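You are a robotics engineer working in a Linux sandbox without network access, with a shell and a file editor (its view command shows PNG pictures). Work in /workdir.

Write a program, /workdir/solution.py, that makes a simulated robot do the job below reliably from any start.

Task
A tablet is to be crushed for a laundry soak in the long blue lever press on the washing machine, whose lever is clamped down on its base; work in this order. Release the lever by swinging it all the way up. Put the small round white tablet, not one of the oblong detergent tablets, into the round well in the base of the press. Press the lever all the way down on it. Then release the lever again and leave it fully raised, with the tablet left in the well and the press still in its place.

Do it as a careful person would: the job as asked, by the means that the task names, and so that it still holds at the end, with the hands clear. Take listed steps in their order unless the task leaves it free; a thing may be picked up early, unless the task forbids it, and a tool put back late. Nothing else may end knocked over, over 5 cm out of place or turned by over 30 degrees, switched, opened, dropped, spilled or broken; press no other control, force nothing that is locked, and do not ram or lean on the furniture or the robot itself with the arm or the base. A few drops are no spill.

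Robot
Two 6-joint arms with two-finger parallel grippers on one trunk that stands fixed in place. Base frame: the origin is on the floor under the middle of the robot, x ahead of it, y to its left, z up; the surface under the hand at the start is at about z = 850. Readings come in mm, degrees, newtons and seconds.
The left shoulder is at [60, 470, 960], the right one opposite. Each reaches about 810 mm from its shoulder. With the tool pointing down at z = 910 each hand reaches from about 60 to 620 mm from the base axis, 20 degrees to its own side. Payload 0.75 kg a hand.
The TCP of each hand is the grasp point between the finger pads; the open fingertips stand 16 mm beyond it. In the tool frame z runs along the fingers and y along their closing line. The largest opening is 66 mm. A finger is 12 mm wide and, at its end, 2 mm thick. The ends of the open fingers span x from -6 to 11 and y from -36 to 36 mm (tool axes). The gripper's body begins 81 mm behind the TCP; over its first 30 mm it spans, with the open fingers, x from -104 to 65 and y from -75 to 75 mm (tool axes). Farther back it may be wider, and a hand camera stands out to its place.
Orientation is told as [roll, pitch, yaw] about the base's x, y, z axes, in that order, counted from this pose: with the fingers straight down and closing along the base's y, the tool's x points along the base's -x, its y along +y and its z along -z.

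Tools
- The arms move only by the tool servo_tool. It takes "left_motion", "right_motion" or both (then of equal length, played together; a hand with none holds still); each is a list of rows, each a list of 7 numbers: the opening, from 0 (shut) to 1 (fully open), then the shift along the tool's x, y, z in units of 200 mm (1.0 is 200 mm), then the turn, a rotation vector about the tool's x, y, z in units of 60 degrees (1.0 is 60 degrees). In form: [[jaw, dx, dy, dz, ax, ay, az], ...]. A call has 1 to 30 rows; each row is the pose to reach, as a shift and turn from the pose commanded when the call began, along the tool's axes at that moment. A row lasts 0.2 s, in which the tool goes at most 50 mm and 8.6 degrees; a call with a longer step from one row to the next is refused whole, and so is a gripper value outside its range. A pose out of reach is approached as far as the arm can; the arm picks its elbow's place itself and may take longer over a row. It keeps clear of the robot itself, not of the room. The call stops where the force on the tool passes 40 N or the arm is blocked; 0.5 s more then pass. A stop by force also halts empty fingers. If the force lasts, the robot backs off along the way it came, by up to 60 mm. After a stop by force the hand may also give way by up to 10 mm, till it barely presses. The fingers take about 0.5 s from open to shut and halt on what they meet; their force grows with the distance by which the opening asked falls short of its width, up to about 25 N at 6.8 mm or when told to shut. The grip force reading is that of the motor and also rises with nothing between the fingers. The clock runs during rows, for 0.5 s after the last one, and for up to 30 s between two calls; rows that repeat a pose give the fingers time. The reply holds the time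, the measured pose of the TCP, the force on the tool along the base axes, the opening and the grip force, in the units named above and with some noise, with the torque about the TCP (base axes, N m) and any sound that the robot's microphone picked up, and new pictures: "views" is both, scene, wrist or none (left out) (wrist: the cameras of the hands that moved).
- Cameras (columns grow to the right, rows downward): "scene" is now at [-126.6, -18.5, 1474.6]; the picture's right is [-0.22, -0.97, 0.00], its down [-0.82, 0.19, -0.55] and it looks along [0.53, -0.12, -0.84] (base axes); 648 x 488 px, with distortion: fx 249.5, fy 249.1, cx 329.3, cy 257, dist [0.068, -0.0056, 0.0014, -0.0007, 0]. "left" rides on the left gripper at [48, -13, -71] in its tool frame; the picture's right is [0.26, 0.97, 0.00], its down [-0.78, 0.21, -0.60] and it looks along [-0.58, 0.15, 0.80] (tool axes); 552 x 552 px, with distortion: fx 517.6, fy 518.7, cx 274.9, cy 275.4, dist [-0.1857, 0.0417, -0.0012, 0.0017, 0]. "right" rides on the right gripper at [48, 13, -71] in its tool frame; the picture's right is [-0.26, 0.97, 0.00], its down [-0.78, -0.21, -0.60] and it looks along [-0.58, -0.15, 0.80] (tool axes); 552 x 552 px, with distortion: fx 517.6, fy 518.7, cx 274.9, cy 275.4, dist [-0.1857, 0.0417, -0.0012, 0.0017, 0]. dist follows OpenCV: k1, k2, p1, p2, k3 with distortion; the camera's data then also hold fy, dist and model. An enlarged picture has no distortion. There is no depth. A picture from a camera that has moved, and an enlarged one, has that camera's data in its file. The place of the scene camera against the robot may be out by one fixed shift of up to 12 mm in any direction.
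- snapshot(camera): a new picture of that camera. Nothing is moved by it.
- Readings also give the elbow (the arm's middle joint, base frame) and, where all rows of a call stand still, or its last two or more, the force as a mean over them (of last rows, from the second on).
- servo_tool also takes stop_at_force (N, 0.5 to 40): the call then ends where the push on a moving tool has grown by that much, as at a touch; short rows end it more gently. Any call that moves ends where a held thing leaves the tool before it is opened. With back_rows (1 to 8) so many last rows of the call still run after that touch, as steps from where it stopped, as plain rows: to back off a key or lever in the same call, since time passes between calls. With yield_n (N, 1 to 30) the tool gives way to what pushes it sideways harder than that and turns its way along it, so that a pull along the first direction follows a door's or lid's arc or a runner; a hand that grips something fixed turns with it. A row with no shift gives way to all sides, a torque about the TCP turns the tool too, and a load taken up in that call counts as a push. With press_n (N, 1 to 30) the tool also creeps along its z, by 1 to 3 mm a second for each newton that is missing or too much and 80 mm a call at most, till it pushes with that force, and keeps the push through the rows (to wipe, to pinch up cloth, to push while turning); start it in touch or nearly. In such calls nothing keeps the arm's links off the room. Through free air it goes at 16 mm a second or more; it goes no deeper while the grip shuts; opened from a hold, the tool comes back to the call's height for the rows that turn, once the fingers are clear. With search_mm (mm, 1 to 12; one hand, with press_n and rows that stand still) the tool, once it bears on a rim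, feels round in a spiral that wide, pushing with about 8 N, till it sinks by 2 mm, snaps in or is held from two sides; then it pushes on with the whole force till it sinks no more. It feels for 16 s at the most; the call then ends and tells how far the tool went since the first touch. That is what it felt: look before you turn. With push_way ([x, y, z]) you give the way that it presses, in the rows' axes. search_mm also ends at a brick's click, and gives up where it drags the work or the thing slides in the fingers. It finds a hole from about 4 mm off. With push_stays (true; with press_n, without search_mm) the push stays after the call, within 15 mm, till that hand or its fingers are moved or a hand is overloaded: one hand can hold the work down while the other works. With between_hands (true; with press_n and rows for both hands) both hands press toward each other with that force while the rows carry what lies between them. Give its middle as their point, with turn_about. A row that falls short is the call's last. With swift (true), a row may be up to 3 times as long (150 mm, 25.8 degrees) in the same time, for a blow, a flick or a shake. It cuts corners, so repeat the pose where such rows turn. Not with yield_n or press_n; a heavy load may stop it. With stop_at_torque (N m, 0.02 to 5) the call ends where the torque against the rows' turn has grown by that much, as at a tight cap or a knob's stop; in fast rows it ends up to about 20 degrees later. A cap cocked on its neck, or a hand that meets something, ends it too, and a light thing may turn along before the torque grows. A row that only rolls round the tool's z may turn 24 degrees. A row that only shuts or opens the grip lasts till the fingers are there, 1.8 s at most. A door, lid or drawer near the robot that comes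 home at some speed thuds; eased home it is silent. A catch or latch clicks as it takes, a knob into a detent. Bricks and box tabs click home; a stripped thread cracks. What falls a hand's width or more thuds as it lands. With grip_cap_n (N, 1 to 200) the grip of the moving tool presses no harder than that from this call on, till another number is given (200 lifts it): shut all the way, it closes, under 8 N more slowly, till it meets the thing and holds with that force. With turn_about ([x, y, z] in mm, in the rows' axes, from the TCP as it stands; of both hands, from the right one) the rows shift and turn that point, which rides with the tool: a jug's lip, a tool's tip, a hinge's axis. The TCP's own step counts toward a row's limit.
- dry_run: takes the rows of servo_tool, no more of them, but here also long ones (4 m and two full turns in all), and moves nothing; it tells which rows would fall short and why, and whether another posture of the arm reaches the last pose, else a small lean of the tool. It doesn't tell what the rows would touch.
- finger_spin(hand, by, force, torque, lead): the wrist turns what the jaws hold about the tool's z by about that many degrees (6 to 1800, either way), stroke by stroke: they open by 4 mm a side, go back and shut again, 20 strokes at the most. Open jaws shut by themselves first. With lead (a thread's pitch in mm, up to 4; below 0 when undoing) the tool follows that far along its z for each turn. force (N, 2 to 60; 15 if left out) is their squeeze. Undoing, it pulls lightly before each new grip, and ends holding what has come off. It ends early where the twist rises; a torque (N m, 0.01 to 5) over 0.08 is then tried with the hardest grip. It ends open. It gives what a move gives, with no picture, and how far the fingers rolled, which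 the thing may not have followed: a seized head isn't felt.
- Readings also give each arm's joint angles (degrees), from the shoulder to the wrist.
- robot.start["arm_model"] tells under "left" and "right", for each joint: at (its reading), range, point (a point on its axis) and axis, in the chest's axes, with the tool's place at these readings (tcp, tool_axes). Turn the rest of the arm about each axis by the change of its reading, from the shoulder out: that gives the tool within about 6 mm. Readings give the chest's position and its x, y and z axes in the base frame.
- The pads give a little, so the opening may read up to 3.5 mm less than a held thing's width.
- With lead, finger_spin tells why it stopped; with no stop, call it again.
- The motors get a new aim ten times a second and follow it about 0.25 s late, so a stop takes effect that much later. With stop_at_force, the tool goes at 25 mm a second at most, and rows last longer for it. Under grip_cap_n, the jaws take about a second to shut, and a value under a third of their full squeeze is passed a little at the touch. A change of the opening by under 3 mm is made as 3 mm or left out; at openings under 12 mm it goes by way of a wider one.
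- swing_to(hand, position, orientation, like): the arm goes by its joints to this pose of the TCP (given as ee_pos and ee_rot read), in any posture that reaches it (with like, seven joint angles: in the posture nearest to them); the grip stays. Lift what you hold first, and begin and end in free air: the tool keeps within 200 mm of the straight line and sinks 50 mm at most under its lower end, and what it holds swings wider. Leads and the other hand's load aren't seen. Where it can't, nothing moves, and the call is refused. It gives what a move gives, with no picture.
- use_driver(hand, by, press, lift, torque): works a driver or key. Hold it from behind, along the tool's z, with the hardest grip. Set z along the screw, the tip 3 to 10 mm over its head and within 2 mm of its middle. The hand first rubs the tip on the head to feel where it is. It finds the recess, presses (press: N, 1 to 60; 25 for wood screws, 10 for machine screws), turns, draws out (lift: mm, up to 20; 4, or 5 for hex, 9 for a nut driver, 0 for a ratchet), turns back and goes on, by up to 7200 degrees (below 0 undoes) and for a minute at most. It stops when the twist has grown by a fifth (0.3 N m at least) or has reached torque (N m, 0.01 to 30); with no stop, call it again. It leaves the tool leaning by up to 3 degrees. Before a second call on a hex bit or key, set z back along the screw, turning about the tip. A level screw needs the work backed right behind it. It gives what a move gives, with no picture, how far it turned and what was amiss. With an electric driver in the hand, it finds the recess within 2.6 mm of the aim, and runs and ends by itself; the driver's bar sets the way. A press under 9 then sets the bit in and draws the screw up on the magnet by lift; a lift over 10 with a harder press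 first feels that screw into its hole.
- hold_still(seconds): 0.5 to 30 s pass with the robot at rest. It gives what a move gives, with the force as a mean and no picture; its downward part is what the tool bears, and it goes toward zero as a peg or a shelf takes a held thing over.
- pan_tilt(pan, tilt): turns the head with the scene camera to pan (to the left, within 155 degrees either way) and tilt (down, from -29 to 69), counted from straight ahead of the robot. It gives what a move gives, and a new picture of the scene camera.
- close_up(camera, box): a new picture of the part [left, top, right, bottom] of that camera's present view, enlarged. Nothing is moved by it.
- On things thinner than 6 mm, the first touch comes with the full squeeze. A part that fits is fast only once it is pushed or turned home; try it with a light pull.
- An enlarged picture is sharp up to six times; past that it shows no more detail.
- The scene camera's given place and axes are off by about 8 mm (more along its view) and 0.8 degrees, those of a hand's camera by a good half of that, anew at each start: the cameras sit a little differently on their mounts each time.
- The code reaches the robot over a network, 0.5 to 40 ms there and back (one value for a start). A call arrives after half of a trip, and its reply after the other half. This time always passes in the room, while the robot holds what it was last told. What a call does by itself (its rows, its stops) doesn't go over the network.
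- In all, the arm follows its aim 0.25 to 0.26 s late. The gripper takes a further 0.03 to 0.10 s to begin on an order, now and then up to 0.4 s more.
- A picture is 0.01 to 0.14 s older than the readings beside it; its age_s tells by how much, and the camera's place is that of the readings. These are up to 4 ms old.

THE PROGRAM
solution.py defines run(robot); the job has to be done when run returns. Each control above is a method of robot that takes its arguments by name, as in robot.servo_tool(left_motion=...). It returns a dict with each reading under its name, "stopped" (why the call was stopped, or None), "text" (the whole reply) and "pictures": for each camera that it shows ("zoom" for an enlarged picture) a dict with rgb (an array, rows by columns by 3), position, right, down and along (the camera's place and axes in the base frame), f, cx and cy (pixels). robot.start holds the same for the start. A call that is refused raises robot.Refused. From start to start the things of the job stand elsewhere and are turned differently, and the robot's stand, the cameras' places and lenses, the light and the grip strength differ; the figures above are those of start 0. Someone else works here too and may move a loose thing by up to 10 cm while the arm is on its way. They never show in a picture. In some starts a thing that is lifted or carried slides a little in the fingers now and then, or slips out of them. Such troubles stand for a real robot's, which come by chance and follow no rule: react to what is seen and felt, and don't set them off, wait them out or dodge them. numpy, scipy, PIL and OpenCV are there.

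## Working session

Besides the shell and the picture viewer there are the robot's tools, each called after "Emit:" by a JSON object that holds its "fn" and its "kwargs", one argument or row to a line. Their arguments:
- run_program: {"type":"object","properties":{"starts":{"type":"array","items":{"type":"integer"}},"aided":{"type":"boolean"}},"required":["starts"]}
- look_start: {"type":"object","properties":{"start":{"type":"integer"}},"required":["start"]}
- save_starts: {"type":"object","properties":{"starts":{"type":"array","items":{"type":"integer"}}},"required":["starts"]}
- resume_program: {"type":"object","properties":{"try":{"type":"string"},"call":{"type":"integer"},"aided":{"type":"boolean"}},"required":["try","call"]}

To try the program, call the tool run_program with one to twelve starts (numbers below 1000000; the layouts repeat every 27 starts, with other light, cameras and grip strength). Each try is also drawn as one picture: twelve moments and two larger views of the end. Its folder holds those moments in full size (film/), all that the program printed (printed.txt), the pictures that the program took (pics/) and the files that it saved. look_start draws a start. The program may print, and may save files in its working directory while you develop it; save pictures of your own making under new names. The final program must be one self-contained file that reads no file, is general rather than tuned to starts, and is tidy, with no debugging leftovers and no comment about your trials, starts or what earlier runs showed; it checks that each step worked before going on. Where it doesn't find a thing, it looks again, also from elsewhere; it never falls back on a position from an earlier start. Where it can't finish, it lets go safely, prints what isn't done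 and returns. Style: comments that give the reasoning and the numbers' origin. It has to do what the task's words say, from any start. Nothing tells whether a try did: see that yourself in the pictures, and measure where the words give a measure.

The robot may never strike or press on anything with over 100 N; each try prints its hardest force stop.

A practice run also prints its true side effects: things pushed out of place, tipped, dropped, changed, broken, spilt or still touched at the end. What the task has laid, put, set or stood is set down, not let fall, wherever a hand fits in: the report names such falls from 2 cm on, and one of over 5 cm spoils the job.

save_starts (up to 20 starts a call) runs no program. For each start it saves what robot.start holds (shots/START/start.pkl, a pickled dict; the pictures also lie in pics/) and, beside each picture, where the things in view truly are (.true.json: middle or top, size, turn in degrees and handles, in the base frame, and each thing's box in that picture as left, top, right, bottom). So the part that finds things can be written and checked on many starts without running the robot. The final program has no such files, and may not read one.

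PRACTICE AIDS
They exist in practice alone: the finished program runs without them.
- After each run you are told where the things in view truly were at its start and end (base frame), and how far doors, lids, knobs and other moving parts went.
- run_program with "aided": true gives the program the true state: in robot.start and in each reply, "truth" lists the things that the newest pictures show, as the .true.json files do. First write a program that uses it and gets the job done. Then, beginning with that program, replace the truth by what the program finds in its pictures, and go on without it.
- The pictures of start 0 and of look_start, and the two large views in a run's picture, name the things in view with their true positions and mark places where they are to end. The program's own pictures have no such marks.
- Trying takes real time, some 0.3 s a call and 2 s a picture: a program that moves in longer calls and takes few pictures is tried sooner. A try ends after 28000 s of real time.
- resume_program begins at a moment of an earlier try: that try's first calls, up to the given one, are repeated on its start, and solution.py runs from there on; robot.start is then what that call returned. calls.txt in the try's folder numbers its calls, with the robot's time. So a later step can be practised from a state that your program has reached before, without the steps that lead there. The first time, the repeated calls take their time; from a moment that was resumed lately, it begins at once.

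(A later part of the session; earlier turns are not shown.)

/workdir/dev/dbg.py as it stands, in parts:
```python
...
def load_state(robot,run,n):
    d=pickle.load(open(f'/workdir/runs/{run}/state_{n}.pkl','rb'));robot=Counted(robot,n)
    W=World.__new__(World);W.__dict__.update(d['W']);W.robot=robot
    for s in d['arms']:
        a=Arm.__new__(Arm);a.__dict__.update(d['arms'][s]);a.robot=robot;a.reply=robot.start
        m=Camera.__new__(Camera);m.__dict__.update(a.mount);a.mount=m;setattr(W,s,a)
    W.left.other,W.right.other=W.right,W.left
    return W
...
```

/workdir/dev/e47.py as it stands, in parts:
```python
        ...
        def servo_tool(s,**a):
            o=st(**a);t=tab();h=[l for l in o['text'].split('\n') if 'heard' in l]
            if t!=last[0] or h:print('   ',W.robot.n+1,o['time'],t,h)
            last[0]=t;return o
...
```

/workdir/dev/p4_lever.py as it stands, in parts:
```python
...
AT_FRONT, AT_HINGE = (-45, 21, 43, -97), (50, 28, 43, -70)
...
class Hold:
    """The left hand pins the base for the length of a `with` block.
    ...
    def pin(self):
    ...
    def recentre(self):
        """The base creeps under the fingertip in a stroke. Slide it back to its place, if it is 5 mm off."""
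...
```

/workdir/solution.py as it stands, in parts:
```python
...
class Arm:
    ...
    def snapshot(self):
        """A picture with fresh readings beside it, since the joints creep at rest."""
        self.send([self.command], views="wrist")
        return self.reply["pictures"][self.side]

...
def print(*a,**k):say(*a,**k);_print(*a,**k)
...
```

View /tmp/a.png

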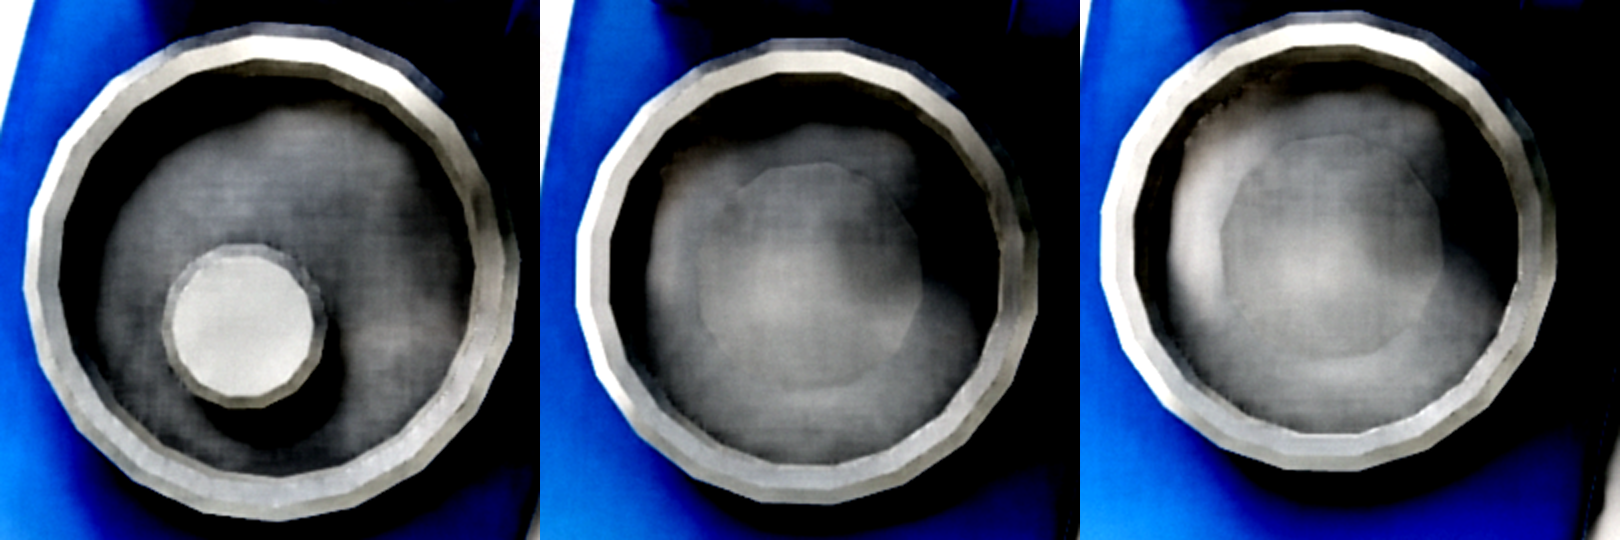

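```bash
cd /workdir; for r in 072_start0 073_start0 074_start0 075_start0 076_start0 077_start0 078_start0 079_start0 080_start0 081_start0 082_start0 083_start0 084_start0 085_start0 086_start0; do echo "#### $r $(ls runs/$r | grep -v '^fit\|^state' | tr '\n' ' ')"; sed 's/  *$//' runs/$r/printed.txt | tail -n 7 | cut -c1-200; done
```

```text
#### 072_start0 calls.txt film film.png look_01.pkl look_02.pkl look_03.pkl look_04.pkl look_05.pkl look_06.pkl look_07.pkl look_08.pkl look_09.pkl look_10.pkl look_11.pkl look_12.pkl look_13.pkl look_14.pkl look_15.pkl look_16.pkl look_17.pkl look_18.pkl look_19.pkl look_20.pkl pics printed.txt solution.py tab_01.pkl tab_01.png tab_02.pkl tab_02.png tab_03.pkl tab_03.png tab_04.pkl tab_04.png tab_05.pkl tab_05.png 
>72.0 felt 70.83 f2884 H[ 0.4  0.8 -0.1] F18,30 L-71.2 P408,-3/3
>105.0 felt 103.08 f3193 H[-0.6 -0.9  0.2] F26,30 L-100.0 P419,-3/7
side view 101.1 [14.5 -0.1  7.2] L-100.0 P420,-3/6
drag [-14.5   0.1] [-16.1   1.5  -0.2] L-100.0 P404,-2/6
[208] seat 0.31 [19.1  1.6 19. ] T[-24700.0, 40800.0, -99997.0]/1 L-100.0 P404,-2/6
not done: the tablet isn't seen in the well

#### 073_start0 calls.txt film film.png look_01.pkl pics printed.txt solution.py 
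    143 198.4 r[423.0, 0.0, 869.0] []
    144 205.0 r[423.0, 1.0, 869.0] []
side view 9.6 [-11.2   0.4   2.3]
    147 209.4 r[432.0, 0.0, 869.0] []
    148 210.4 r[433.0, 0.0, 869.0] []
drag [11.2 -0.4] [ 9.4 -0.4  0.1]
    150 212.3 r[432.0, 0.0, 869.0] []
#### 074_start0 calls.txt film film.png look_01.pkl look_02.pkl look_03.pkl look_04.pkl look_05.pkl pics printed.txt solution.py 
pin [-43.7  20.7  13.6]
>38.0 felt 37.10 f2632 H[ 0.3 -0.5 -0. ] F20,30 L-37.0 P408,-3/3
    182 243.0 T? []
>72.0 felt 70.99 f2871 H[ 0.5  0.5 -0.1] F21,32 L-71.4 P407,-2/3
>105.0 felt 102.56 f3138 H[ 0.7  0.2 -0.1] F25,31 L-100.0 P418,-1/8
side view 101.1 [14.6  1.2  7.5] L-100.0 P419,-1/7
drag [-14.6  -1.2] [-14.6  -0.8  -0.1] L-100.0 P404,-2/7
#### 075_start0 calls.txt film film.png p_left.png p_right.png p_scene.png pics printed.txt solution.py 
taken
right [{'name': 'tablet', 'centre': [423.0, 0.0, 869.0], 'size': [18.0, 18.0, 6.0], 'yaw': 95.0, 'tilt': 4, 'foot_top_z': [866.0, 873.0]}] ['crusher lever', 'tablet', 'pill crusher', 'pill crusher', '
scene [{'name': 'tablet', 'centre': [423.0, 0.0, 869.0], 'size': [18.0, 18.0, 6.0], 'yaw': 95.0, 'tilt': 4, 'foot_top_z': [866.0, 873.0]}] ['crusher lever', 'tablet', 'pill crusher', 'pill crusher', '
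left [] ['crusher lever', 'pill crusher', 'pill crusher', 'button', 'washing machine soap drawer', 'dosing cup', 'gall soap bar', 'washing machine program dial', 'laundry liquid bottle', 'bottle cap',
#### 076_start0 calls.txt film film.png p.png pics printed.txt solution.py 
[{'name': 'crusher lever', 'centre': [396.0, 0.0, 898.0], 'now': -8.8}] 16
200.3 [4.0, 0.1, 16.1] []
[{'name': 'crusher lever', 'centre': [396.0, 0.0, 898.0], 'now': -8.7}] 16
201.4 [3.2, -0.8, 16.1] []
[{'name': 'crusher lever', 'centre': [396.0, 0.0, 898.0], 'now': -8.7}] 16
202.4 [3.1, -0.6, 16.4] []
['crusher lever', 'pill crusher', 'pill crusher', 'button', 'washing machine soap drawer', 'dosing cup', 'gall soap bar', 'washing machine program dial', 'laundry liquid bottle', 'bottle cap', 'sponge
#### 077_start0 calls.txt film film.png look_01.pkl look_02.pkl look_03.pkl look_04.pkl look_05.pkl look_06.pkl look_07.pkl pics printed.txt solution.py tab_01.pkl tab_01.png 
>5.7 felt 9.33 f2632 H[0. 0. 0.] F20,29 L-8.5 P398,0/2 heard: crash
13 (([-10700.0, 58800.0, -59997.0], 4), [-8.5], []) heard: crash
[190]  (([-10700.0, 58800.0, -59997.0], 4), [-9.0], [])
side view 9.1 [-11.1   0.5   2.3] L-8.9 P398,0/2
(([-10700.0, 58800.0, -59997.0], 4), [-8.9], [])
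drag [11.1 -0.5] [ 8.2 -1.3 -0.2] L-8.9 P406,-1/1
(([-10700.0, 58800.0, -59997.0], 4), [-100.0], []) ['crusher lever', 'tablet', 'pill crusher', 'pill crusher', 'gall soap bar', 'button', 'washing machine program dial', 'washing machine soap drawer',
#### 078_start0 calls.txt film film.png pics printed.txt solution.py 
5 [{'centre': [396.0, 0.0, 898.0], 'now': -9.0}] taken
6 [{'centre': [396.0, 0.0, 898.0], 'now': -9.0}] taken
7 [{'centre': [396.0, 0.0, 898.0], 'now': -9.0}] taken
8 [{'centre': [396.0, 0.0, 898.0], 'now': -9.0}] taken
9 [{'centre': [396.0, 0.0, 898.0], 'now': -9.0}] taken
194.5 []
[]
#### 079_start0 calls.txt film film.png p.png pics printed.txt solution.py 
still 195.5 [(-8.9,), ([423.0, 0.0, 869.0], 4, 95.0)] 16 []
down 196.2 [(-8.9,), ([423.0, 0.0, 869.0], 4, 95.0)] 16 []
down 197.0 [(-8.8,), ([423.0, 0.0, 869.0], 4, 95.0)] 16 []
down 197.7 [(-8.8,), ([423.0, 0.0, 869.0], 4, 95.0)] 16 []
down 198.4 [(-8.8,), ([423.0, 0.0, 869.0], 4, 95.0)] 16 []
down 199.2 [(-8.8,), ([423.0, 0.0, 869.0], 4, 95.0)] 16 []
up 200.3 [(-9.5,), ([423.0, 0.0, 869.0], 1, 96.0)] 16 []
#### 080_start0 calls.txt film film.png p.png pics printed.txt solution.py 
start 194.0 [(-9.5,)] []
right None [(-9.5,)] []
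right None [(-9.5,)] []
#### 081_start0 calls.txt film film.png p.png pics printed.txt solution.py 
start 204.8 [(-9.3,)] []
right None [(-9.3,), ([423.0, 0.0, 869.0], 0, 96.0)] []
right None [(-9.3,), ([423.0, 0.0, 869.0], 0, 96.0)] []
#### 082_start0 calls.txt film film.png p.png pics printed.txt solution.py 
start 207.3 [(-9.3,), ([432.0, 0.0, 869.0], 0, 96.0)] []
right None [(-9.3,), ([432.0, 0.0, 869.0], 0, 96.0)] []
right None [(-9.3,), ([432.0, 0.0, 869.0], 0, 96.0)] []
#### 083_start0 calls.txt film film.png p.png pics printed.txt solution.py 
start 209.2 [(-9.3,), ([432.0, 1.0, 869.0], 1, 96.0)] []
right None [(-9.3,), ([432.0, 1.0, 869.0], 1, 96.0)] []
right None [(-9.3,), ([432.0, 1.0, 869.0], 1, 96.0)] []
#### 084_start0 calls.txt film film.png pics printed.txt solution.py 
back 216.5 [(-9.3,)] []
back 217.4 [(-9.3,)] []
back 218.4 [(-9.3,)] []
back 219.3 [(-9.3,)] []
hold 229.9 [(-9.3,)] []
hold 240.5 [(-9.3,)] []
hold 251.0 [(-9.3,)] []
#### 085_start0 calls.txt film film.png look_01.pkl look_02.pkl look_03.pkl look_04.pkl look_05.pkl pics printed.txt solution.py 
pin [-44.1  21.1  13.5]
>38.0 felt 36.62 f2632 H[ 0.2 -0.2 -0. ] F19,29 L-36.4 P408,-3/3
>72.0 felt 70.74 f2995 H[ 0.6  0.8 -0.3] F19,31 L-71.1 P408,-2/3
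>105.0 felt 104.58 f3327 H[-2.7 -1.7 -0. ] F21,25 L-100.0 P422,-3/7
side view 101.2 [15.8 -0.2  7.8] L-100.0 P423,-4/7
drag [-15.8   0.2] [-16.6   1.3  -0. ] L-100.0 P407,-2/7
e [(-100.0,)]
#### 086_start0 calls.txt film film.png pics printed.txt solution.py 
pinned 238.4 [(-9.2,), ([431.0, 0.0, 869.0], 0, 99.0)] 7.7 []
pinned 254.0 [(-9.1,), ([431.0, 0.0, 869.0], 0, 99.0)] 8.2 []
pinned 269.5 [(-9.0,), ([430.0, 0.0, 869.0], 0, 100.0)] 8.1 []
lift 270.8 [(-9.0,), ([422.0, 17.0, 869.0], 0, 105.0)] -2.5 []
free 272.4 [(-9.0,), ([422.0, 17.0, 869.0], 0, 105.0)] -2.9 []
free 276.9 [(-9.0,), ([422.0, 17.0, 869.0], 0, 105.0)] -2.1 []
free 292.5 [(-8.9,)] -2.3 []
```

```bash
cd /workdir/dev; for e in e45 e46 e47 e48 e49 e50; do echo "### $e"; cat $e.py; done
```

```text
### e45
def run(robot):
    W,j=load_state(robot,'067_start8',150);j.goal=10.5;W.friction=3300
    try:
        j.stroke(20);j.press_home(20)
    except Slip as e:print(e)
### e46
def run(robot):
    W,j=load_state(robot,'072_start0',125)
    r=W.robot.r;st=r.servo_tool
    last=['']
    def tab():
        for c in('right','scene','left'):
            T=r.snapshot(camera=c)['truth']
            x=[t for t in T if t['name']=='tablet']
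            if x:return f"{c[0]}{x[0]['centre']}"
        return 'T?'
    class P:
        def __getattr__(s,k):return getattr(r,k)
        def servo_tool(s,**a):
            o=st(**a);t=tab();h=[l for l in o['text'].split('\n') if 'heard' in l]
            if t!=last[0] or h:print('   ',W.robot.n+1,o['time'],t,h)
            last[0]=t;return o
    W.robot.__dict__['r']=P()
    globals()['tru']=lambda W:''
    try:
        j.press_home();j.ease_off();j.leave();W.side_look();j.recentre();j.unpin()
    except Slip as e:print(e)
### e47
def run(robot):
    W,j=load_state(robot,'072_start0',161)
    r=W.robot.r;st=r.servo_tool
    last=['']
    def tab():
        for c in('right','scene','left'):
            T=r.snapshot(camera=c)['truth']
            x=[t for t in T if t['name']=='tablet']
            if x:return f"{c[0]}{x[0]['centre']}"
        return 'T?'
    class P:
        def __getattr__(s,k):return getattr(r,k)
        def servo_tool(s,**a):
            o=st(**a);t=tab();h=[l for l in o['text'].split('\n') if 'heard' in l]
            if t!=last[0] or h:print('   ',W.robot.n+1,o['time'],t,h)
            last[0]=t;return o
    W.robot.__dict__['r']=P()
    globals()['mark']=lambda *a:''
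    try:
        print(tab());swing_lever(W,100.0)
    except Slip as e:print(e)
### e48
def run(robot):
    def show(tag,o0):
        o=robot.snapshot(camera='right')
        r=[(t.get('now'),) if 'now' in t else (t['centre'],t['tilt'],t['yaw']) for t in o.get('truth',[]) if t['name'] in('tablet','crusher lever')]
        print(tag,o0.get('time'),r,o0['left_wrist_force'][2],[l for l in o0['text'].split('\n') if 'heard' in l]);return len(r)>1 and r[1][0][2]>0
    for i in range(4):
        if not show('pinned',robot.hold_still(seconds=15)):return
    for k in range(4):
        if not show('lift',robot.servo_tool(left_motion=[[0,0,0,-.05,0,0,0],[0,0,0,-.1,0,0,0],[0,0,0,-.15,0,0,0]])):return
        for s in(1,4,15):
            if not show('free',robot.hold_still(seconds=s)):return
        if not show('pin',robot.servo_tool(left_motion=[[0,0,0,.05,0,0,0],[0,0,0,.1,0,0,0],[0,0,0,.15,0,0,0]])):return
### e49
def run(robot):
    W,j=load_state(robot,'072_start0',125);r=W.robot;R=j.hand
    globals()['mark']=lambda *a:''
    def tab():
        o=r.snapshot(camera='right');T=o['truth']
        x=[t for t in T if t['name']=='tablet'];L=[t['now'] for t in T if t['name']=='crusher lever']
        return (x and (x[0]['centre'],x[0]['tilt']),L,[l for l in o['text'].split('\n') if 'heard' in l])
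    try:
        j.press_home();aim=7.5
        for i in range(16):
            t=tab();print(i,t,heard(R))
            if not t[0] or t[0][0][2]<0:break
            if i%2:aim-=.3
            j.drive([aim],[1])
        save_state(W,j)
        j.ease_off();print(heard(R),tab());j.leave();W.side_look();print(tab());j.recentre();j.unpin()
        globals()['say']=lambda *a:''
        swing_lever(W,100.0);W.arms['left'].park();t=TabletWork(W);t.hover(W.place(WELL),30);t.seat();print(tab(),[t['name'] for t in r.snapshot(camera='right')['truth']]);t.withdraw();R.park()
    except Slip as e:print(e)
### e50
def run(robot):
    W,j=load_state(robot,'072_start0',161);R=W.arms['right'];L=W.arms['left']
    globals()['mark']=lambda *a:''
    def show(tag):
        o=robot.snapshot(camera='right')
        print(tag,[(t.get('now'),) if 'now' in t else (t['centre'],t['tilt'],t['yaw']) for t in o.get('truth',[]) if t['name'] in('tablet','crusher lever')])
    show('a');robot.hold_still(seconds=3);show('b')
    L.read(robot.servo_tool(left_motion=[[0,0,0,-.2,0,0,0],[0,0,0,-.4,0,0,0],[0,0,0,-.6,0,0,0]]));show('c');L.swing(PARK);show('d')
    try:swing_lever(W,100.0);show('e')
    except Slip as e:print(e)
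```

```bash
cd /workdir; python - <<'E'
import numpy as np,cv2
from PIL import Image
ims=[np.array(Image.open(f'runs/{n}').convert('RGB')) for n in ('072_start0/tab_04.png','072_start0/tab_05.png','077_start0/tab_01.png')]
top=np.hstack(ims)
Image.fromarray(np.vstack([top[:400],np.clip((top[:400].astype(float)-100)*2.4,0,255).astype(np.uint8)])).save('/tmp/a.png')
E
sed 's/  *$//' runs/077_start0/printed.txt | cut -c1-700; echo; sed 's/  *$//' runs/073_start0/printed.txt | cut -c1-200|tail -22;  sed 's/  *$//' runs/074_start0/printed.txt | cut -c1-200 | head
```

```text
>19.1 felt 20.36 f2632 H[0.2 0.3 0. ] F19,28 L-19.9 P398,0/2
>17.1 felt 18.18 f2632 H[-0.  -0.1  0. ] F17,28 L-17.7 P398,0/2
>15.1 felt 16.23 f2632 H[ 0.1 -0.  -0.1] F20,29 L-15.7 P398,0/2
>13.1 felt 13.61 f2632 H[0. 0. 0.] F16,29 L-13.0 P398,0/2
>12.4 felt 12.76 f2632 H[-0. -0.  0.] F16,30 L-12.1 P398,0/2
>11.7 felt 12.35 f2632 H[0. 0. 0.] F15,29 L-11.6 P398,0/2
>11.0 felt 11.45 f2632 H[-0.   0.1 -0. ] F15,31 L-10.7 P398,0/2
>10.3 felt 11.15 f2632 H[0. 0. 0.] F16,30 L-10.4 P398,0/2
>9.6 felt 10.31 f2632 H[0. 0. 0.] F15,29 L-9.5 P398,0/2
>8.9 felt 10.05 f2632 H[0. 0. 0.] F17,29 L-9.4 P398,0/2
>8.2 felt 9.98 f2632 H[ 0.   0.  -0.1] F22,30 L-9.1 P398,0/2
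0 (([423.0, 0.0, 869.0], 2), [-9.1], [])
>7.5 felt 9.76 f2632 H[0. 0. 0.] F16,30 L-9.0 P398,0/2
1 (([423.0, 0.0, 869.0], 3), [-9.0], [])
>7.2 felt 9.76 f2632 H[-0.1  0.  -0. ] F18,30 L-8.9 P398,0/2
2 (([423.0, 0.0, 869.0], 3), [-8.9], [])
>7.2 felt 9.69 f2632 H[0. 0. 0.] F20,29 L-8.9 P398,0/2
3 (([423.0, 0.0, 869.0], 3), [-8.9], [])
>6.9 felt 9.67 f2632 H[0. 0. 0.] F18,29 L-8.9 P398,0/2
4 (([423.0, 0.0, 869.0], 4), [-8.9], [])
>6.9 felt 9.63 f2632 H[0. 0. 0.] F18,28 L-8.8 P398,0/2
5 (([423.0, 0.0, 869.0], 4), [-8.8], [])
>6.6 felt 9.63 f2632 H[0. 0. 0.] F18,29 L-8.8 P398,0/2
6 (([423.0, 0.0, 869.0], 4), [-8.8], [])
>6.6 felt 9.59 f2632 H[-0.  -0.1 -0. ] F19,30 L-8.7 P398,0/2
7 (([423.0, 0.0, 869.0], 4), [-8.7], [])
>6.3 felt 9.55 f2632 H[0. 0. 0.] F19,29 L-8.7 P398,0/2
8 (([423.0, 0.0, 869.0], 4), [-8.7], [])
>6.3 felt 9.53 f2632 H[0. 0. 0.] F18,30 L-8.7 P398,0/2
9 (([423.0, 0.0, 869.0], 4), [-8.7], [])
>6.0 felt 9.43 f2632 H[-0.1  0.  -0. ] F18,29 L-8.6 P398,0/2
10 (([423.0, 0.0, 869.0], 4), [-8.6], [])
>6.0 felt 9.39 f2632 H[0. 0. 0.] F20,30 L-8.6 P398,0/2
11 (([423.0, 0.0, 869.0], 4), [-8.6], [])
>5.7 felt 9.37 f2632 H[0. 0. 0.] F22,29 L-8.6 P398,0/2
12 (([423.0, 0.0, 869.0], 4), [-8.6], [])
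>5.7 felt 9.33 f2632 H[0. 0. 0.] F20,29 L-8.5 P398,0/2 heard: crash
13 (([-10700.0, 58800.0, -59997.0], 4), [-8.5], []) heard: crash
[190]  (([-10700.0, 58800.0, -59997.0], 4), [-9.0], [])
side view 9.1 [-11.1   0.5   2.3] L-8.9 P398,0/2
(([-10700.0, 58800.0, -59997.0], 4), [-8.9], [])
drag [11.1 -0.5] [ 8.2 -1.3 -0.2] L-8.9 P406,-1/1
(([-10700.0, 58800.0, -59997.0], 4), [-100.0], []) ['crusher lever', 'tablet', 'pill crusher', 'pill crusher', 'gall soap bar', 'button', 'washing machine program dial', 'washing machine soap drawer', 'dosing cup', 'laundry liquid bottle', 'sponge', 'bottle cap', 'tablet tub', 'detergent tablet', 'cleaning cloth', 'detergent tablet']

    126 180.3 r[424.0, 0.0, 869.0] []
    130 185.4 r[424.0, 1.0, 869.0] []
>19.1 felt 20.68 f2632 H[0.1 0.4 0. ] F15,27
>17.1 felt 18.38 f2632 H[ 0.1 -0.   0. ] F15,29
>15.1 felt 16.25 f2632 H[ 0.   0.  -0.1] F16,27
    133 188.3 r[423.0, 1.0, 869.0] []
>13.1 felt 14.07 f2632 H[0. 0. 0.] F15,28
>12.4 felt 13.90 f2632 H[0. 0. 0.] F17,29
>11.7 felt 13.07 f2632 H[-0. -0.  0.] F17,29
>11.0 felt 12.23 f2632 H[0. 0. 0.] F16,28
>10.3 felt 11.40 f2632 H[0. 0. 0.] F15,29
>9.6 felt 10.52 f2632 H[0. 0. 0.] F15,29
>8.9 felt 10.28 f2632 H[-0. -0.  0.] F14,28
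>8.2 felt 9.96 f2632 H[0. 0. 0.] F16,28
>7.5 felt 9.88 f2632 H[ 0.   0.  -0.1] F18,28
    143 198.4 r[423.0, 0.0, 869.0] []
    144 205.0 r[423.0, 1.0, 869.0] []
side view 9.6 [-11.2   0.4   2.3]
    147 209.4 r[432.0, 0.0, 869.0] []
    148 210.4 r[433.0, 0.0, 869.0] []
drag [11.2 -0.4] [ 9.4 -0.4  0.1]
    150 212.3 r[432.0, 0.0, 869.0] []
r[-24700.0, 40800.0, -99997.0]
    162 214.0 r[-24700.0, 40800.0, -99997.0] []
pin [-43.7  20.7  13.6]
>38.0 felt 37.10 f2632 H[ 0.3 -0.5 -0. ] F20,30 L-37.0 P408,-3/3
    182 243.0 T? []
>72.0 felt 70.99 f2871 H[ 0.5  0.5 -0.1] F21,32 L-71.4 P407,-2/3
>105.0 felt 102.56 f3138 H[ 0.7  0.2 -0.1] F25,31 L-100.0 P418,-1/8
side view 101.1 [14.6  1.2  7.5] L-100.0 P419,-1/7
drag [-14.6  -1.2] [-14.6  -0.8  -0.1] L-100.0 P404,-2/7
```

View /tmp/a.png

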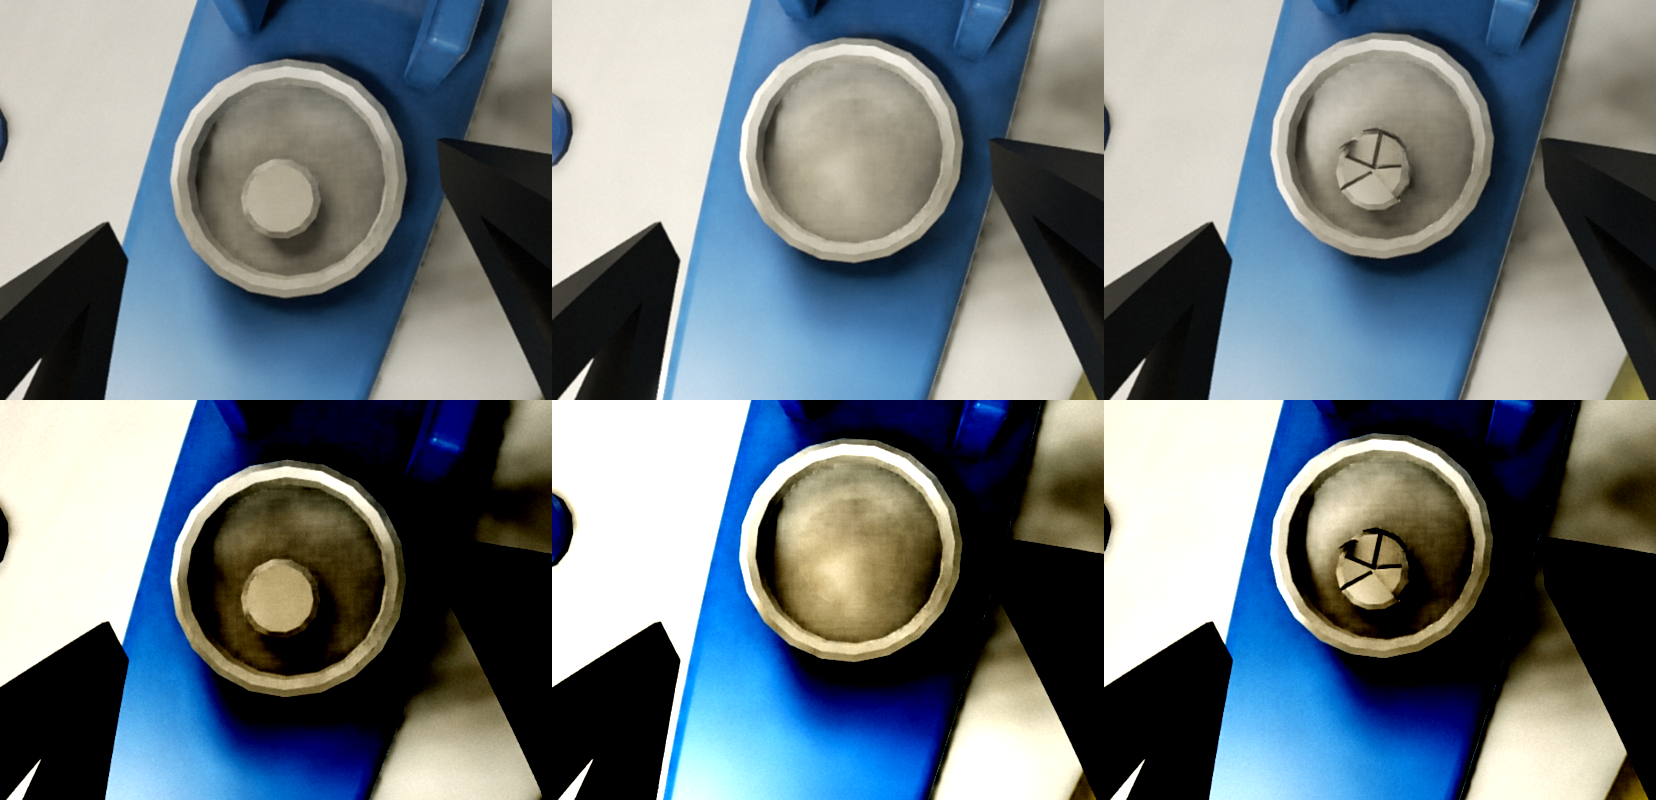

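```bash
cd /workdir; ls runs/093_start33/pics | tr '\n' ' ' | cut -c1-1500; cat > dev/e53.py <<'E'
def run(robot):
    for c in ('right','left','scene'):
        o=robot.snapshot(camera=c)
        print(c,[t for t in o['truth'] if t['name'] in('tablet','crusher lever','pill crusher')])
    print(robot.hold_still(seconds=0.5)['text'][:1200])
E
cp dev/e53.py solution.py
```

```text
000_left.json 000_left.png 000_right.json 000_right.png 000_scene.json 000_scene.png 002_left.json 002_left.png 004_right.json 004_right.png 010_scene.json 010_scene.png 011_zoom.json 011_zoom.png 012_zoom.json 012_zoom.png 014_right.json 014_right.png 015_scene.json 015_scene.png 019_left.json 019_left.png 021_left.json 021_left.png 031_right.json 031_right.png 034_right.json 034_right.png 039_scene.json 039_scene.png 044_scene.json 044_scene.png 062_scene.json 062_scene.png 068_right.json 068_right.png 069_scene.json 069_scene.png 072_scene.json 072_scene.png 083_zoom.json 083_zoom.png 089_right.json 089_right.png 090_right.json 090_right.png 092_right.json 092_right.png 102_right.json 102_right.png 104_right.json 104_right.png 105_right.json 105_right.png 118_right.json 118_right.png 119_right.json 119_right.png 120_scene.json 120_scene.png 127_left.json 127_left.png 129_left.json 129_left.png 140_right.json 140_right.png 143_right.json 143_right.png 148_scene.json 148_scene.png 153_scene.json 153_scene.png 160_right.json 160_right.png 161_scene.json 161_scene.png 168_left.json 168_left.png 171_left.json 171_left.png 182_scene.json 182_scene.png 185_right.json 185_right.png 187_right.json 187_right.png 195_scene.json 195_scene.png 197_scene.json 197_scene.png 199_scene.json 199_scene.png 201_scene.json 201_scene.png 203_scene.json 203_scene.png 205_scene.json 205_scene.png 207_scene.json 207_scene.png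 209_scene.json 209_scene.png 211_scene.json 211_scene.png 213_scene.json
```

Emit:
{"fn": "resume_program", "kwargs": {
  "try": "093_start33",
  "call": 198,
  "aided": true
}}

```text
start 33: the program ran to its end; ended at 267 s after 4 calls; force stops 0; side effects: pill crusher is still touched; picture: runs/094_start33/film.png
truly, at the start (base frame, mm): crusher lever middle [437.0, -8.0, 885.0], turned to 0.0 degrees (shut -100.0, open 0.0); tablet middle [430.0, -128.0, 879.0], turned 90.0 degrees; pill crusher top [470.0, -8.0, 863.0], turned -90.0 degrees; gall soap bar middle [430.0, -128.0, 863.0], turned 90.0 degrees; button middle [450.0, 92.0, 852.0], turned 90.0 degrees; pill crusher middle [440.0, -8.0, 872.0], turned -90.0 degrees; washing machine program dial middle [299.0, -115.0, 776.0], turned to -0.0 degrees (shut 0.0, open 315.0); washing machine soap drawer middle [390.0, 66.0, 770.0], slid to 0.0 (shut 0.0, open 200.0); washing machine power button middle [307.0, -270.0, 760.0], slid to -0.0 (shut 0.0, open 2.0); sponge middle [500.0, -330.0, 866.0]; dosing cup middle [600.0, 132.0, 880.0], turned 90.0 degrees; tumble dryer start button middle [287.0, 255.0, 760.0], slid to -0.0 (shut 0.0, open 2.0); bottle cap middle [700.0, 12.0, 1063.0], turned -90.0 degrees
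truly, at the end (base frame, mm): crusher lever middle [441.0, -10.0, 898.0], turned to -9.0 degrees (shut -100.0, open 0.0); tablet middle [466.0, -8.0, 869.0], turned 97.0 degrees; pill crusher middle [442.0, -10.0, 872.0], turned -88.0 degrees; washing machine soap drawer middle [390.0, 66.0, 770.0], slid to 0.0 (shut 0.0, open 200.0); gall soap bar middle [432.0, -127.0, 863.0], turned 90.0 degrees; dosing cup middle [600.0, 132.0, 880.0], turned 90.0 degrees; laundry liquid bottle middle [700.0, 12.0, 959.0], turned -90.0 degrees; cleaning cloth middle [468.0, 352.0, 853.0], its own corners [[579.0, 238.0, 854.0], [584.0, 455.0, 853.0], [364.0, 462.0, 854.0], [359.0, 244.0, 853.0]], 100% lying open; bottle cap middle [700.0, 12.0, 1063.0], turned -90.0 degrees; sponge middle [500.0, -330.0, 866.0]; tablet tub middle [720.0, -208.0, 872.0], turned 90.0 degrees; detergent tablet middle [741.0, -178.0, 861.0], turned 96.0 degrees; detergent tablet middle [741.0, -238.0, 861.0], turned 90.0 degrees
truly, parts that move: crusher lever turns from -100 (shut) to 0 (open) degrees: 0 at the start, -100 to 0 on the way, -9 at the end; washing machine program dial turns from 0 (shut) to 315 (open) degrees: -0 at the start, -0 to -0 on the way, -0 at the end; washing machine soap drawer slides from 0 (shut) to 200 (open) mm: 0 at the start, 0 to 0 on the way, 0 at the end; washing machine power button slides from 0 (shut) to 2 (open) mm: -0 at the start, -0 to -0 on the way, -0 at the end; tumble dryer start button slides from 0 (shut) to 2 (open) mm: -0 at the start, -0 to -0 on the way, -0 at the end; washing machine start button slides from 0 (shut) to 2 (open) mm: -0 at the start, -0 to -0 on the way, -0 at the end; washer tap turns from 0 (shut) to 90 (open) degrees: 90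 at the start, 90 to 90 on the way, 90 at the end
right [{'name': 'crusher lever', 'centre': [441.0, -10.0, 898.0], 'handles': [[360.0, -13.0, 914.0]], 'moves': 'turns', 'axis': [0.03, -1.0, 0.0], 'pivot': [522.0, -7.0, 886.0], 'now': -9.0, 'shut_open': [-100.0, 0.0]}, {'name': 'tablet', 'centre': [466.0, -8.0, 869.0], 'size': [18.0, 18.0, 6.0], 'yaw': 97.0, 'tilt': 0, 'foot_top_z': [866.0, 872.0]}, {'name': 'pill crusher', 'top': [472.0, -9.0, 863.0], 'size': [40.0, 40.0], 'yaw': -88.0}, {'name': 'pill crusher', 'centre': [442.0, -10.0, 872.0], 'size': [75.0, 200.0, 45.0], 'yaw': -88.0, 'tilt': 0, 'foot_top_z': [850.0, 895.0]}]
left [{'name': 'crusher lever', 'centre': [441.0, -10.0, 898.0], 'handles': [[360.0, -13.0, 914.0]], 'moves': 'turns', 'axis': [0.03, -1.0, 0.0], 'pivot': [522.0, -7.0, 886.0], 'now': -9.0, 'shut_open': [-100.0, 0.0]}, {'name': 'tablet', 'centre': [466.0, -8.0, 869.0], 'size': [18.0, 18.0, 6.0], 'yaw': 97.0, 'tilt': 0, 'foot_top_z': [866.0, 872.0]}, {'name': 'pill crusher', 'top': [472.0, -9.0, 863.0], 'size': [40.0, 40.0], 'yaw': -88.0}, {'name': 'pill crusher', 'centre': [442.0, -10.0, 872.0], 'size': [75.0, 200.0, 45.0], 'yaw': -88.0, 'tilt': 0, 'foot_top_z': [850.0, 895.0]}]
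scene [{'name': 'crusher lever', 'centre': [441.0, -10.0, 898.0], 'handles': [[360.0, -13.0, 914.0]], 'moves': 'turns', 'axis': [0.03, -1.0, 0.0], 'pivot': [522.0, -7.0, 886.0], 'now': -9.0, 'shut_open': [-100.0, 0.0]}, {'name': 'tablet', 'centre': [466.0, -8.0, 869.0], 'size': [18.0, 18.0, 6.0], 'yaw': 97.0, 'tilt': 0, 'foot_top_z': [866.0, 872.0]}, {'name': 'pill crusher', 'centre': [442.0, -10.0, 872.0], 'size': [75.0, 200.0, 45.0], 'yaw': -88.0, 'tilt': 0, 'foot_top_z': [850.0, 895.0]}]
time: 266.7
left_ee_pos: [378.1, 14.7, 859.3]
left_ee_rot: [-7.0, 36.4, 72.3]
left_wrist_force: [3.3, -4.3, 7.2]
left_mean force: [2.66, -3.24, 8.36]
left_wrist_torque: [-0.2, 0.23, -0.03]
left_gripper_width: 0.0
left_gripper_force: 22.6
left_joint angles: [45.4, 33.7, 0.0, 88.0, 44.2, 41.9, 90.5]
left_elbow: [212.0, 316.2, 1177.1]
right_ee_pos: [315.8, -11.7, 957.0]
right_ee_rot: [-61.5, 3.1, 90.0]
right_wrist_force: [-1.2, -1.6, 4.8]
right_mean force: [-1.3, -1.16, 4.26]
right_wrist_torque: [-0.16, 0.01, -0.38]
right_gripper_width: 65.6
right_gripper_force: 0.1
right_joint angles: [80.2, 30.4, 0.0, 86.6, -67.0, 70.9, 17.5]
right_elbow: [95.0, -270.1, 1188.9]
chest position: [-0.2, -0.1, 960.0]
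chest axes: [[1.0, 0.0, 0.0001], [0.0, 1.0, 0.0001], [-0.0001, -0.0001, 1.0]]
head pan, tilt: [0.0, 45.1]
```

```bash
cd /workdir; cat > solution.py <<'E'
def run(robot):
    for c in ('right','left','scene'):
        o=robot.snapshot(camera=c)
        print(c,[t for t in o['truth'] if t['name'] in('tablet',)])
E
sed -n 215,262p runs/093_start33/calls.txt | tr '\n' ';'
```

```text
215 285.1 s servo_tool;216 286.4 s servo_tool;217 287.1 s servo_tool;218 288.1 s servo_tool;219 289.0 s servo_tool;220 291.7 s servo_tool;221 291.7 s snapshot;222 292.6 s servo_tool;223 293.6 s servo_tool;224 294.5 s servo_tool;225 295.4 s servo_tool;226 296.3 s servo_tool;227 297.2 s servo_tool;228 298.1 s servo_tool;229 299.1 s servo_tool;230 300.4 s servo_tool;231 301.3 s servo_tool;232 302.2 s servo_tool;233 303.3 s servo_tool;234 304.2 s servo_tool;235 305.3 s servo_tool;236 306.2 s servo_tool;237 307.7 s servo_tool;238 307.7 s snapshot;239 308.7 s servo_tool;240 309.8 s servo_tool;241 311.3 s servo_tool;242 315.4 s servo_tool;243 316.1 s servo_tool;244 316.5 s snapshot;245 318.2 s servo_tool;246 319.1 s servo_tool;247 319.1 s snapshot;248 320.0 s servo_tool;249 321.0 s servo_tool;250 322.5 s servo_tool;251 324.2 s servo_tool;252 328.1 s servo_tool;253 328.9 s swing_to;254 334.8 s servo_tool;255 336.2 s servo_tool;256 336.9 s servo_tool;257 337.2 s snapshot;258 337.3 s snapshot;259 338.8 s servo_tool;260 340.5 s servo_tool;261 347.1 s servo_tool;262 351.8 s servo_tool;
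```

Emit:
{"fn": "resume_program", "kwargs": {
  "try": "093_start33",
  "call": 206,
  "aided": true
}}

```text
start 33: the program ran to its end; ended at 277 s after 3 calls; force stops 0; side effects: pill crusher is still touched; crusher lever is still touched; picture: runs/095_start33/film.png
truly, at the start (base frame, mm): crusher lever middle [437.0, -8.0, 885.0], turned to 0.0 degrees (shut -100.0, open 0.0); tablet middle [430.0, -128.0, 879.0], turned 90.0 degrees; pill crusher top [470.0, -8.0, 863.0], turned -90.0 degrees; gall soap bar middle [430.0, -128.0, 863.0], turned 90.0 degrees; button middle [450.0, 92.0, 852.0], turned 90.0 degrees; pill crusher middle [440.0, -8.0, 872.0], turned -90.0 degrees; washing machine program dial middle [299.0, -115.0, 776.0], turned to -0.0 degrees (shut 0.0, open 315.0); washing machine soap drawer middle [390.0, 66.0, 770.0], slid to 0.0 (shut 0.0, open 200.0); washing machine power button middle [307.0, -270.0, 760.0], slid to -0.0 (shut 0.0, open 2.0); sponge middle [500.0, -330.0, 866.0]; dosing cup middle [600.0, 132.0, 880.0], turned 90.0 degrees; tumble dryer start button middle [287.0, 255.0, 760.0], slid to -0.0 (shut 0.0, open 2.0); bottle cap middle [700.0, 12.0, 1063.0], turned -90.0 degrees
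truly, at the end (base frame, mm): crusher lever middle [496.0, -8.0, 964.0], turned to -71.7 degrees (shut -100.0, open 0.0); pill crusher middle [442.0, -10.0, 872.0], turned -88.0 degrees; washing machine soap drawer middle [390.0, 66.0, 770.0], slid to 0.0 (shut 0.0, open 200.0); washing machine program dial middle [299.0, -115.0, 776.0], turned to -0.0 degrees (shut 0.0, open 315.0); dosing cup middle [600.0, 132.0, 880.0], turned 90.0 degrees; bottle cap middle [700.0, 12.0, 1063.0], turned -90.0 degrees; laundry liquid bottle middle [700.0, 12.0, 959.0], turned -90.0 degrees; cleaning cloth middle [468.0, 352.0, 853.0], its own corners [[579.0, 238.0, 854.0], [584.0, 455.0, 853.0], [364.0, 462.0, 854.0], [359.0, 244.0, 853.0]], 100% lying open; sponge middle [500.0, -330.0, 866.0]; washer tap middle [833.0, -50.0, 1020.0], turned to 90.0 degrees (shut 0.0, open 90.0); tablet tub middle [720.0, -208.0, 872.0], turned 90.0 degrees; detergent tablet middle [741.0, -178.0, 861.0], turned 96.0 degrees; detergent tablet middle [741.0, -238.0, 861.0], turned 90.0 degrees; spray bottle trigger middle [807.0, -271.0, 1075.0], turned to -0.0 degrees (shut 0.0, open 20.0)
truly, parts that move: crusher lever turns from -100 (shut) to 0 (open) degrees: 0 at the start, -71.7 to 0 on the way, -71.7 at the end; washing machine program dial turns from 0 (shut) to 315 (open) degrees: -0 at the start, -0 to -0 on the way, -0 at the end; washing machine soap drawer slides from 0 (shut) to 200 (open) mm: 0 at the start, 0 to 0 on the way, 0 at the end; washing machine power button slides from 0 (shut) to 2 (open) mm: -0 at the start, -0 to -0 on the way, -0 at the end; tumble dryer start button slides from 0 (shut) to 2 (open) mm: -0 at the start, -0 to -0 on the way, -0 at the end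; washer tap turns from 0 (shut) to 90 (open) degrees: 90 at the start, 90 to 90 on the way, 90 at the end; spray bottle trigger turns from 0 (shut) to 20 (open) degrees: -0 at the start, -0 to -0 on the way, -0 at the end
right []
left []
scene []
```

```bash
cd /workdir; cat > solution.py <<'E'
def run(robot):
    last=None
    for i in range(40):
        r=robot.hold_still(seconds=1 if i<12 else 5)
        o=robot.snapshot(camera='right')
        s=[(t.get('now'),) if 'now' in t else (t['centre'],t['tilt'],t['yaw']) for t in o['truth'] if t['name'] in('tablet','crusher lever')]
        if s!=last:print(r['time'],s)
        last=s
        if len(s)<2 or s[1][0][2]<0:break
    print('end',r['time'])
E
```

```text
(no output)
```

Emit:
{"fn": "resume_program", "kwargs": {
  "try": "093_start33",
  "call": 198,
  "aided": true
}}

```text
start 33: the program ran to its end; ended at 439 s after 80 calls; force stops 0; side effects: pill crusher is still touched; picture: runs/096_start33/film.png
truly, at the start (base frame, mm): crusher lever middle [437.0, -8.0, 885.0], turned to 0.0 degrees (shut -100.0, open 0.0); tablet middle [430.0, -128.0, 879.0], turned 90.0 degrees; pill crusher top [470.0, -8.0, 863.0], turned -90.0 degrees; gall soap bar middle [430.0, -128.0, 863.0], turned 90.0 degrees; button middle [450.0, 92.0, 852.0], turned 90.0 degrees; pill crusher middle [440.0, -8.0, 872.0], turned -90.0 degrees; washing machine program dial middle [299.0, -115.0, 776.0], turned to -0.0 degrees (shut 0.0, open 315.0); washing machine soap drawer middle [390.0, 66.0, 770.0], slid to 0.0 (shut 0.0, open 200.0); washing machine power button middle [307.0, -270.0, 760.0], slid to -0.0 (shut 0.0, open 2.0); sponge middle [500.0, -330.0, 866.0]; dosing cup middle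 [600.0, 132.0, 880.0], turned 90.0 degrees; tumble dryer start button middle [287.0, 255.0, 760.0], slid to -0.0 (shut 0.0, open 2.0); bottle cap middle [700.0, 12.0, 1063.0], turned -90.0 degrees
truly, at the end (base frame, mm): crusher lever middle [440.0, -9.0, 897.0], turned to -8.4 degrees (shut -100.0, open 0.0); tablet middle [462.0, -7.0, 869.0], turned 99.0 degrees; pill crusher middle [442.0, -9.0, 872.0], turned -88.0 degrees; washing machine soap drawer middle [390.0, 66.0, 770.0], slid to 0.0 (shut 0.0, open 200.0); gall soap bar middle [432.0, -127.0, 863.0], turned 90.0 degrees; dosing cup middle [600.0, 132.0, 880.0], turned 90.0 degrees; laundry liquid bottle middle [700.0, 12.0, 959.0], turned -90.0 degrees; cleaning cloth middle [468.0, 352.0, 853.0], its own corners [[579.0, 238.0, 854.0], [584.0, 455.0, 853.0], [364.0, 462.0, 854.0], [359.0, 244.0, 853.0]], 100% lying open; bottle cap middle [700.0, 12.0, 1063.0], turned -90.0 degrees; sponge middle [500.0, -330.0, 866.0]; tablet tub middle [720.0, -208.0, 872.0], turned 90.0 degrees; detergent tablet middle [741.0, -178.0, 861.0], turned 96.0 degrees; detergent tablet middle [741.0, -238.0, 861.0], turned 90.0 degrees
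truly, parts that move: crusher lever turns from -100 (shut) to 0 (open) degrees: 0 at the start, -9 to 0 on the way, -8.4 at the end; washing machine program dial turns from 0 (shut) to 315 (open) degrees: -0 at the start, -0 to -0 on the way, -0 at the end; washing machine soap drawer slides from 0 (shut) to 200 (open) mm: 0 at the start, 0 to 0 on the way, 0 at the end; washing machine power button slides from 0 (shut) to 2 (open) mm: -0 at the start, -0 to -0 on the way, -0 at the end; tumble dryer start button slides from 0 (shut) to 2 (open) mm: -0 at the start, -0 to -0 on the way, -0 at the end
267.1 [(-9.0,), ([466.0, -8.0, 869.0], 0, 97.0)]
271.7 [(-9.0,), ([466.0, -8.0, 869.0], 0, 98.0)]
273.2 [(-9.0,), ([465.0, -8.0, 869.0], 0, 98.0)]
280.9 [(-8.9,), ([465.0, -8.0, 869.0], 0, 98.0)]
283.9 [(-8.9,), ([465.0, -8.0, 869.0], 0, 99.0)]
306.1 [(-8.8,), ([465.0, -8.0, 869.0], 0, 99.0)]
311.6 [(-8.8,), ([464.0, -8.0, 869.0], 0, 99.0)]
333.7 [(-8.7,), ([464.0, -8.0, 869.0], 0, 99.0)]
361.3 [(-8.6,), ([463.0, -8.0, 869.0], 0, 99.0)]
394.4 [(-8.5,), ([463.0, -8.0, 869.0], 0, 99.0)]
411.0 [(-8.5,), ([462.0, -8.0, 869.0], 0, 99.0)]
422.1 [(-8.4,), ([462.0, -7.0, 869.0], 0, 99.0)]
end 438.6
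```

```bash
cd /workdir; cat > solution.py <<'E'
def run(robot):
    def show(tag):
        for c in ('right','left','scene'):
            o=robot.snapshot(camera=c)
            s=[t['centre'] for t in o['truth'] if t['name'] in('tablet',)]
            if s:print(tag,c,s);return
        print(tag,'unseen')
    show('at once')
    robot.servo_tool(right_motion=[[1,0,0,-.1*k,0,0,0] for k in range(1,7)]);show('right back')
    robot.servo_tool(left_motion=[[0,0,0,-.1*k,0,0,0] for k in range(1,6)]);show('left back')
    robot.servo_tool(right_motion=[[1,.15*k,0,0,0,0,0] for k in range(1,7)]);show('right aside')
E
```

```text
(no output)
```

Emit:
{"fn": "resume_program", "kwargs": {
  "try": "093_start33",
  "call": 206,
  "aided": true
}}

```text
start 33: the program ran to its end; ended at 282 s after 12 calls; force stops 0; side effects: none; picture: runs/097_start33/film.png
truly, at the start (base frame, mm): crusher lever middle [437.0, -8.0, 885.0], turned to 0.0 degrees (shut -100.0, open 0.0); tablet middle [430.0, -128.0, 879.0], turned 90.0 degrees; pill crusher top [470.0, -8.0, 863.0], turned -90.0 degrees; gall soap bar middle [430.0, -128.0, 863.0], turned 90.0 degrees; button middle [450.0, 92.0, 852.0], turned 90.0 degrees; pill crusher middle [440.0, -8.0, 872.0], turned -90.0 degrees; washing machine program dial middle [299.0, -115.0, 776.0], turned to -0.0 degrees (shut 0.0, open 315.0); washing machine soap drawer middle [390.0, 66.0, 770.0], slid to 0.0 (shut 0.0, open 200.0); washing machine power button middle [307.0, -270.0, 760.0], slid to -0.0 (shut 0.0, open 2.0); sponge middle [500.0, -330.0, 866.0]; dosing cup middle [600.0, 132.0, 880.0], turned 90.0 degrees; tumble dryer start button middle [287.0, 255.0, 760.0], slid to -0.0 (shut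 0.0, open 2.0); bottle cap middle [700.0, 12.0, 1063.0], turned -90.0 degrees
truly, at the end (base frame, mm): crusher lever middle [461.0, 10.0, 964.0], turned to -71.7 degrees (shut -100.0, open 0.0); tablet middle [-24700.0, 40750.0, -99997.0], turned 87.0 degrees; pill crusher top [437.0, 14.0, 863.0], turned -98.0 degrees; pill crusher middle [408.0, 18.0, 872.0], turned -98.0 degrees; washing machine soap drawer middle [390.0, 66.0, 770.0], slid to 0.0 (shut 0.0, open 200.0); gall soap bar middle [432.0, -127.0, 863.0], turned 90.0 degrees; washing machine program dial middle [299.0, -115.0, 776.0], turned to -0.0 degrees (shut 0.0, open 315.0); dosing cup middle [600.0, 132.0, 880.0], turned 90.0 degrees; cleaning cloth middle [468.0, 352.0, 853.0], its own corners [[579.0, 238.0, 854.0], [584.0, 455.0, 853.0], [364.0, 462.0, 854.0], [359.0, 244.0, 853.0]], 100% lying open; laundry liquid bottle middle [700.0, 12.0, 959.0], turned -90.0 degrees; bottle cap middle [700.0, 12.0, 1063.0], turned -90.0 degrees; tablet tub middle [720.0, -208.0, 872.0], turned 90.0 degrees; spray bottle trigger middle [807.0, -271.0, 1075.0], turned to -0.0 degrees (shut 0.0, open 20.0); detergent tablet middle [741.0, -178.0, 861.0], turned 96.0 degrees
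truly, parts that move: crusher lever turns from -100 (shut) to 0 (open) degrees: 0 at the start, -71.7 to 0 on the way, -71.7 at the end; washing machine program dial turns from 0 (shut) to 315 (open) degrees: -0 at the start, -0 to -0 on the way, -0 at the end; washing machine soap drawer slides from 0 (shut) to 200 (open) mm: 0 at the start, 0 to 0 on the way, 0 at the end; washing machine power button slides from 0 (shut) to 2 (open) mm: -0 at the start, -0 to -0 on the way, -0 at the end; tumble dryer start button slides from 0 (shut) to 2 (open) mm: -0 at the start, -0 to -0 on the way, -0 at the end; washer tap turns from 0 (shut) to 90 (open) degrees: 90 at the start, 90 to 90 on the way, 90 at the end; spray bottle trigger turns from 0 (shut) to 20 (open) degrees: -0 at the start, -0 to -0 on the way, -0 at the end
at once unseen
right back unseen
left back left [[431.0, 15.0, 869.0]]
right aside right [[-24700.0, 40750.0, -99997.0]]
```

```bash
cd /workdir/dev; cat > e54.py <<'E'

def tabs(robot):
    for c in ('right','left','scene'):
        o=robot.snapshot(camera=c)
        s=[(t['centre'],t['tilt']) for t in o['truth'] if t['name']=='tablet']
        if s:return s[0],[(t['centre'][:2],t['yaw']+90) for t in o['truth'] if t['name']=='pill crusher' and 'centre' in t]
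    return None,None
def watch(robot,tag,secs):
    for s in secs:
        t=robot.hold_still(seconds=s)['time'];r=tabs(robot)
        if r[0] and r[0][0][2]<0:print(tag,t,'GONE',r[1]);return True
    print(tag,t,r)
def run(robot):
    W=load_state(robot,'093_start33',104);L=W.left
    if watch(robot,'start',[1,5]):return
    h=Hold(W,AT_FRONT);h.pin()
    if watch(robot,'pinned',[1,5]):return
    for d in ([10,0],[-20,0],[20,0],[-10,15],[0,-15]):
        W.state[W.HOME]+=d;h.recentre()
        if watch(robot,f'drag {d}',[.5,2,5]):return
    robot.servo_tool(left_motion=[[0,0,0,-.1*k,0,0,0] for k in range(1,6)])
    if watch(robot,'jerk',[.5,1,2,5,10,20,30]):return
E
./mk.sh p1_geo.py p2_arm.py p3_press.py p4_lever.py p5_tablet.py p6_main.py dbg.py e54.py
```

```text
(no output)
```

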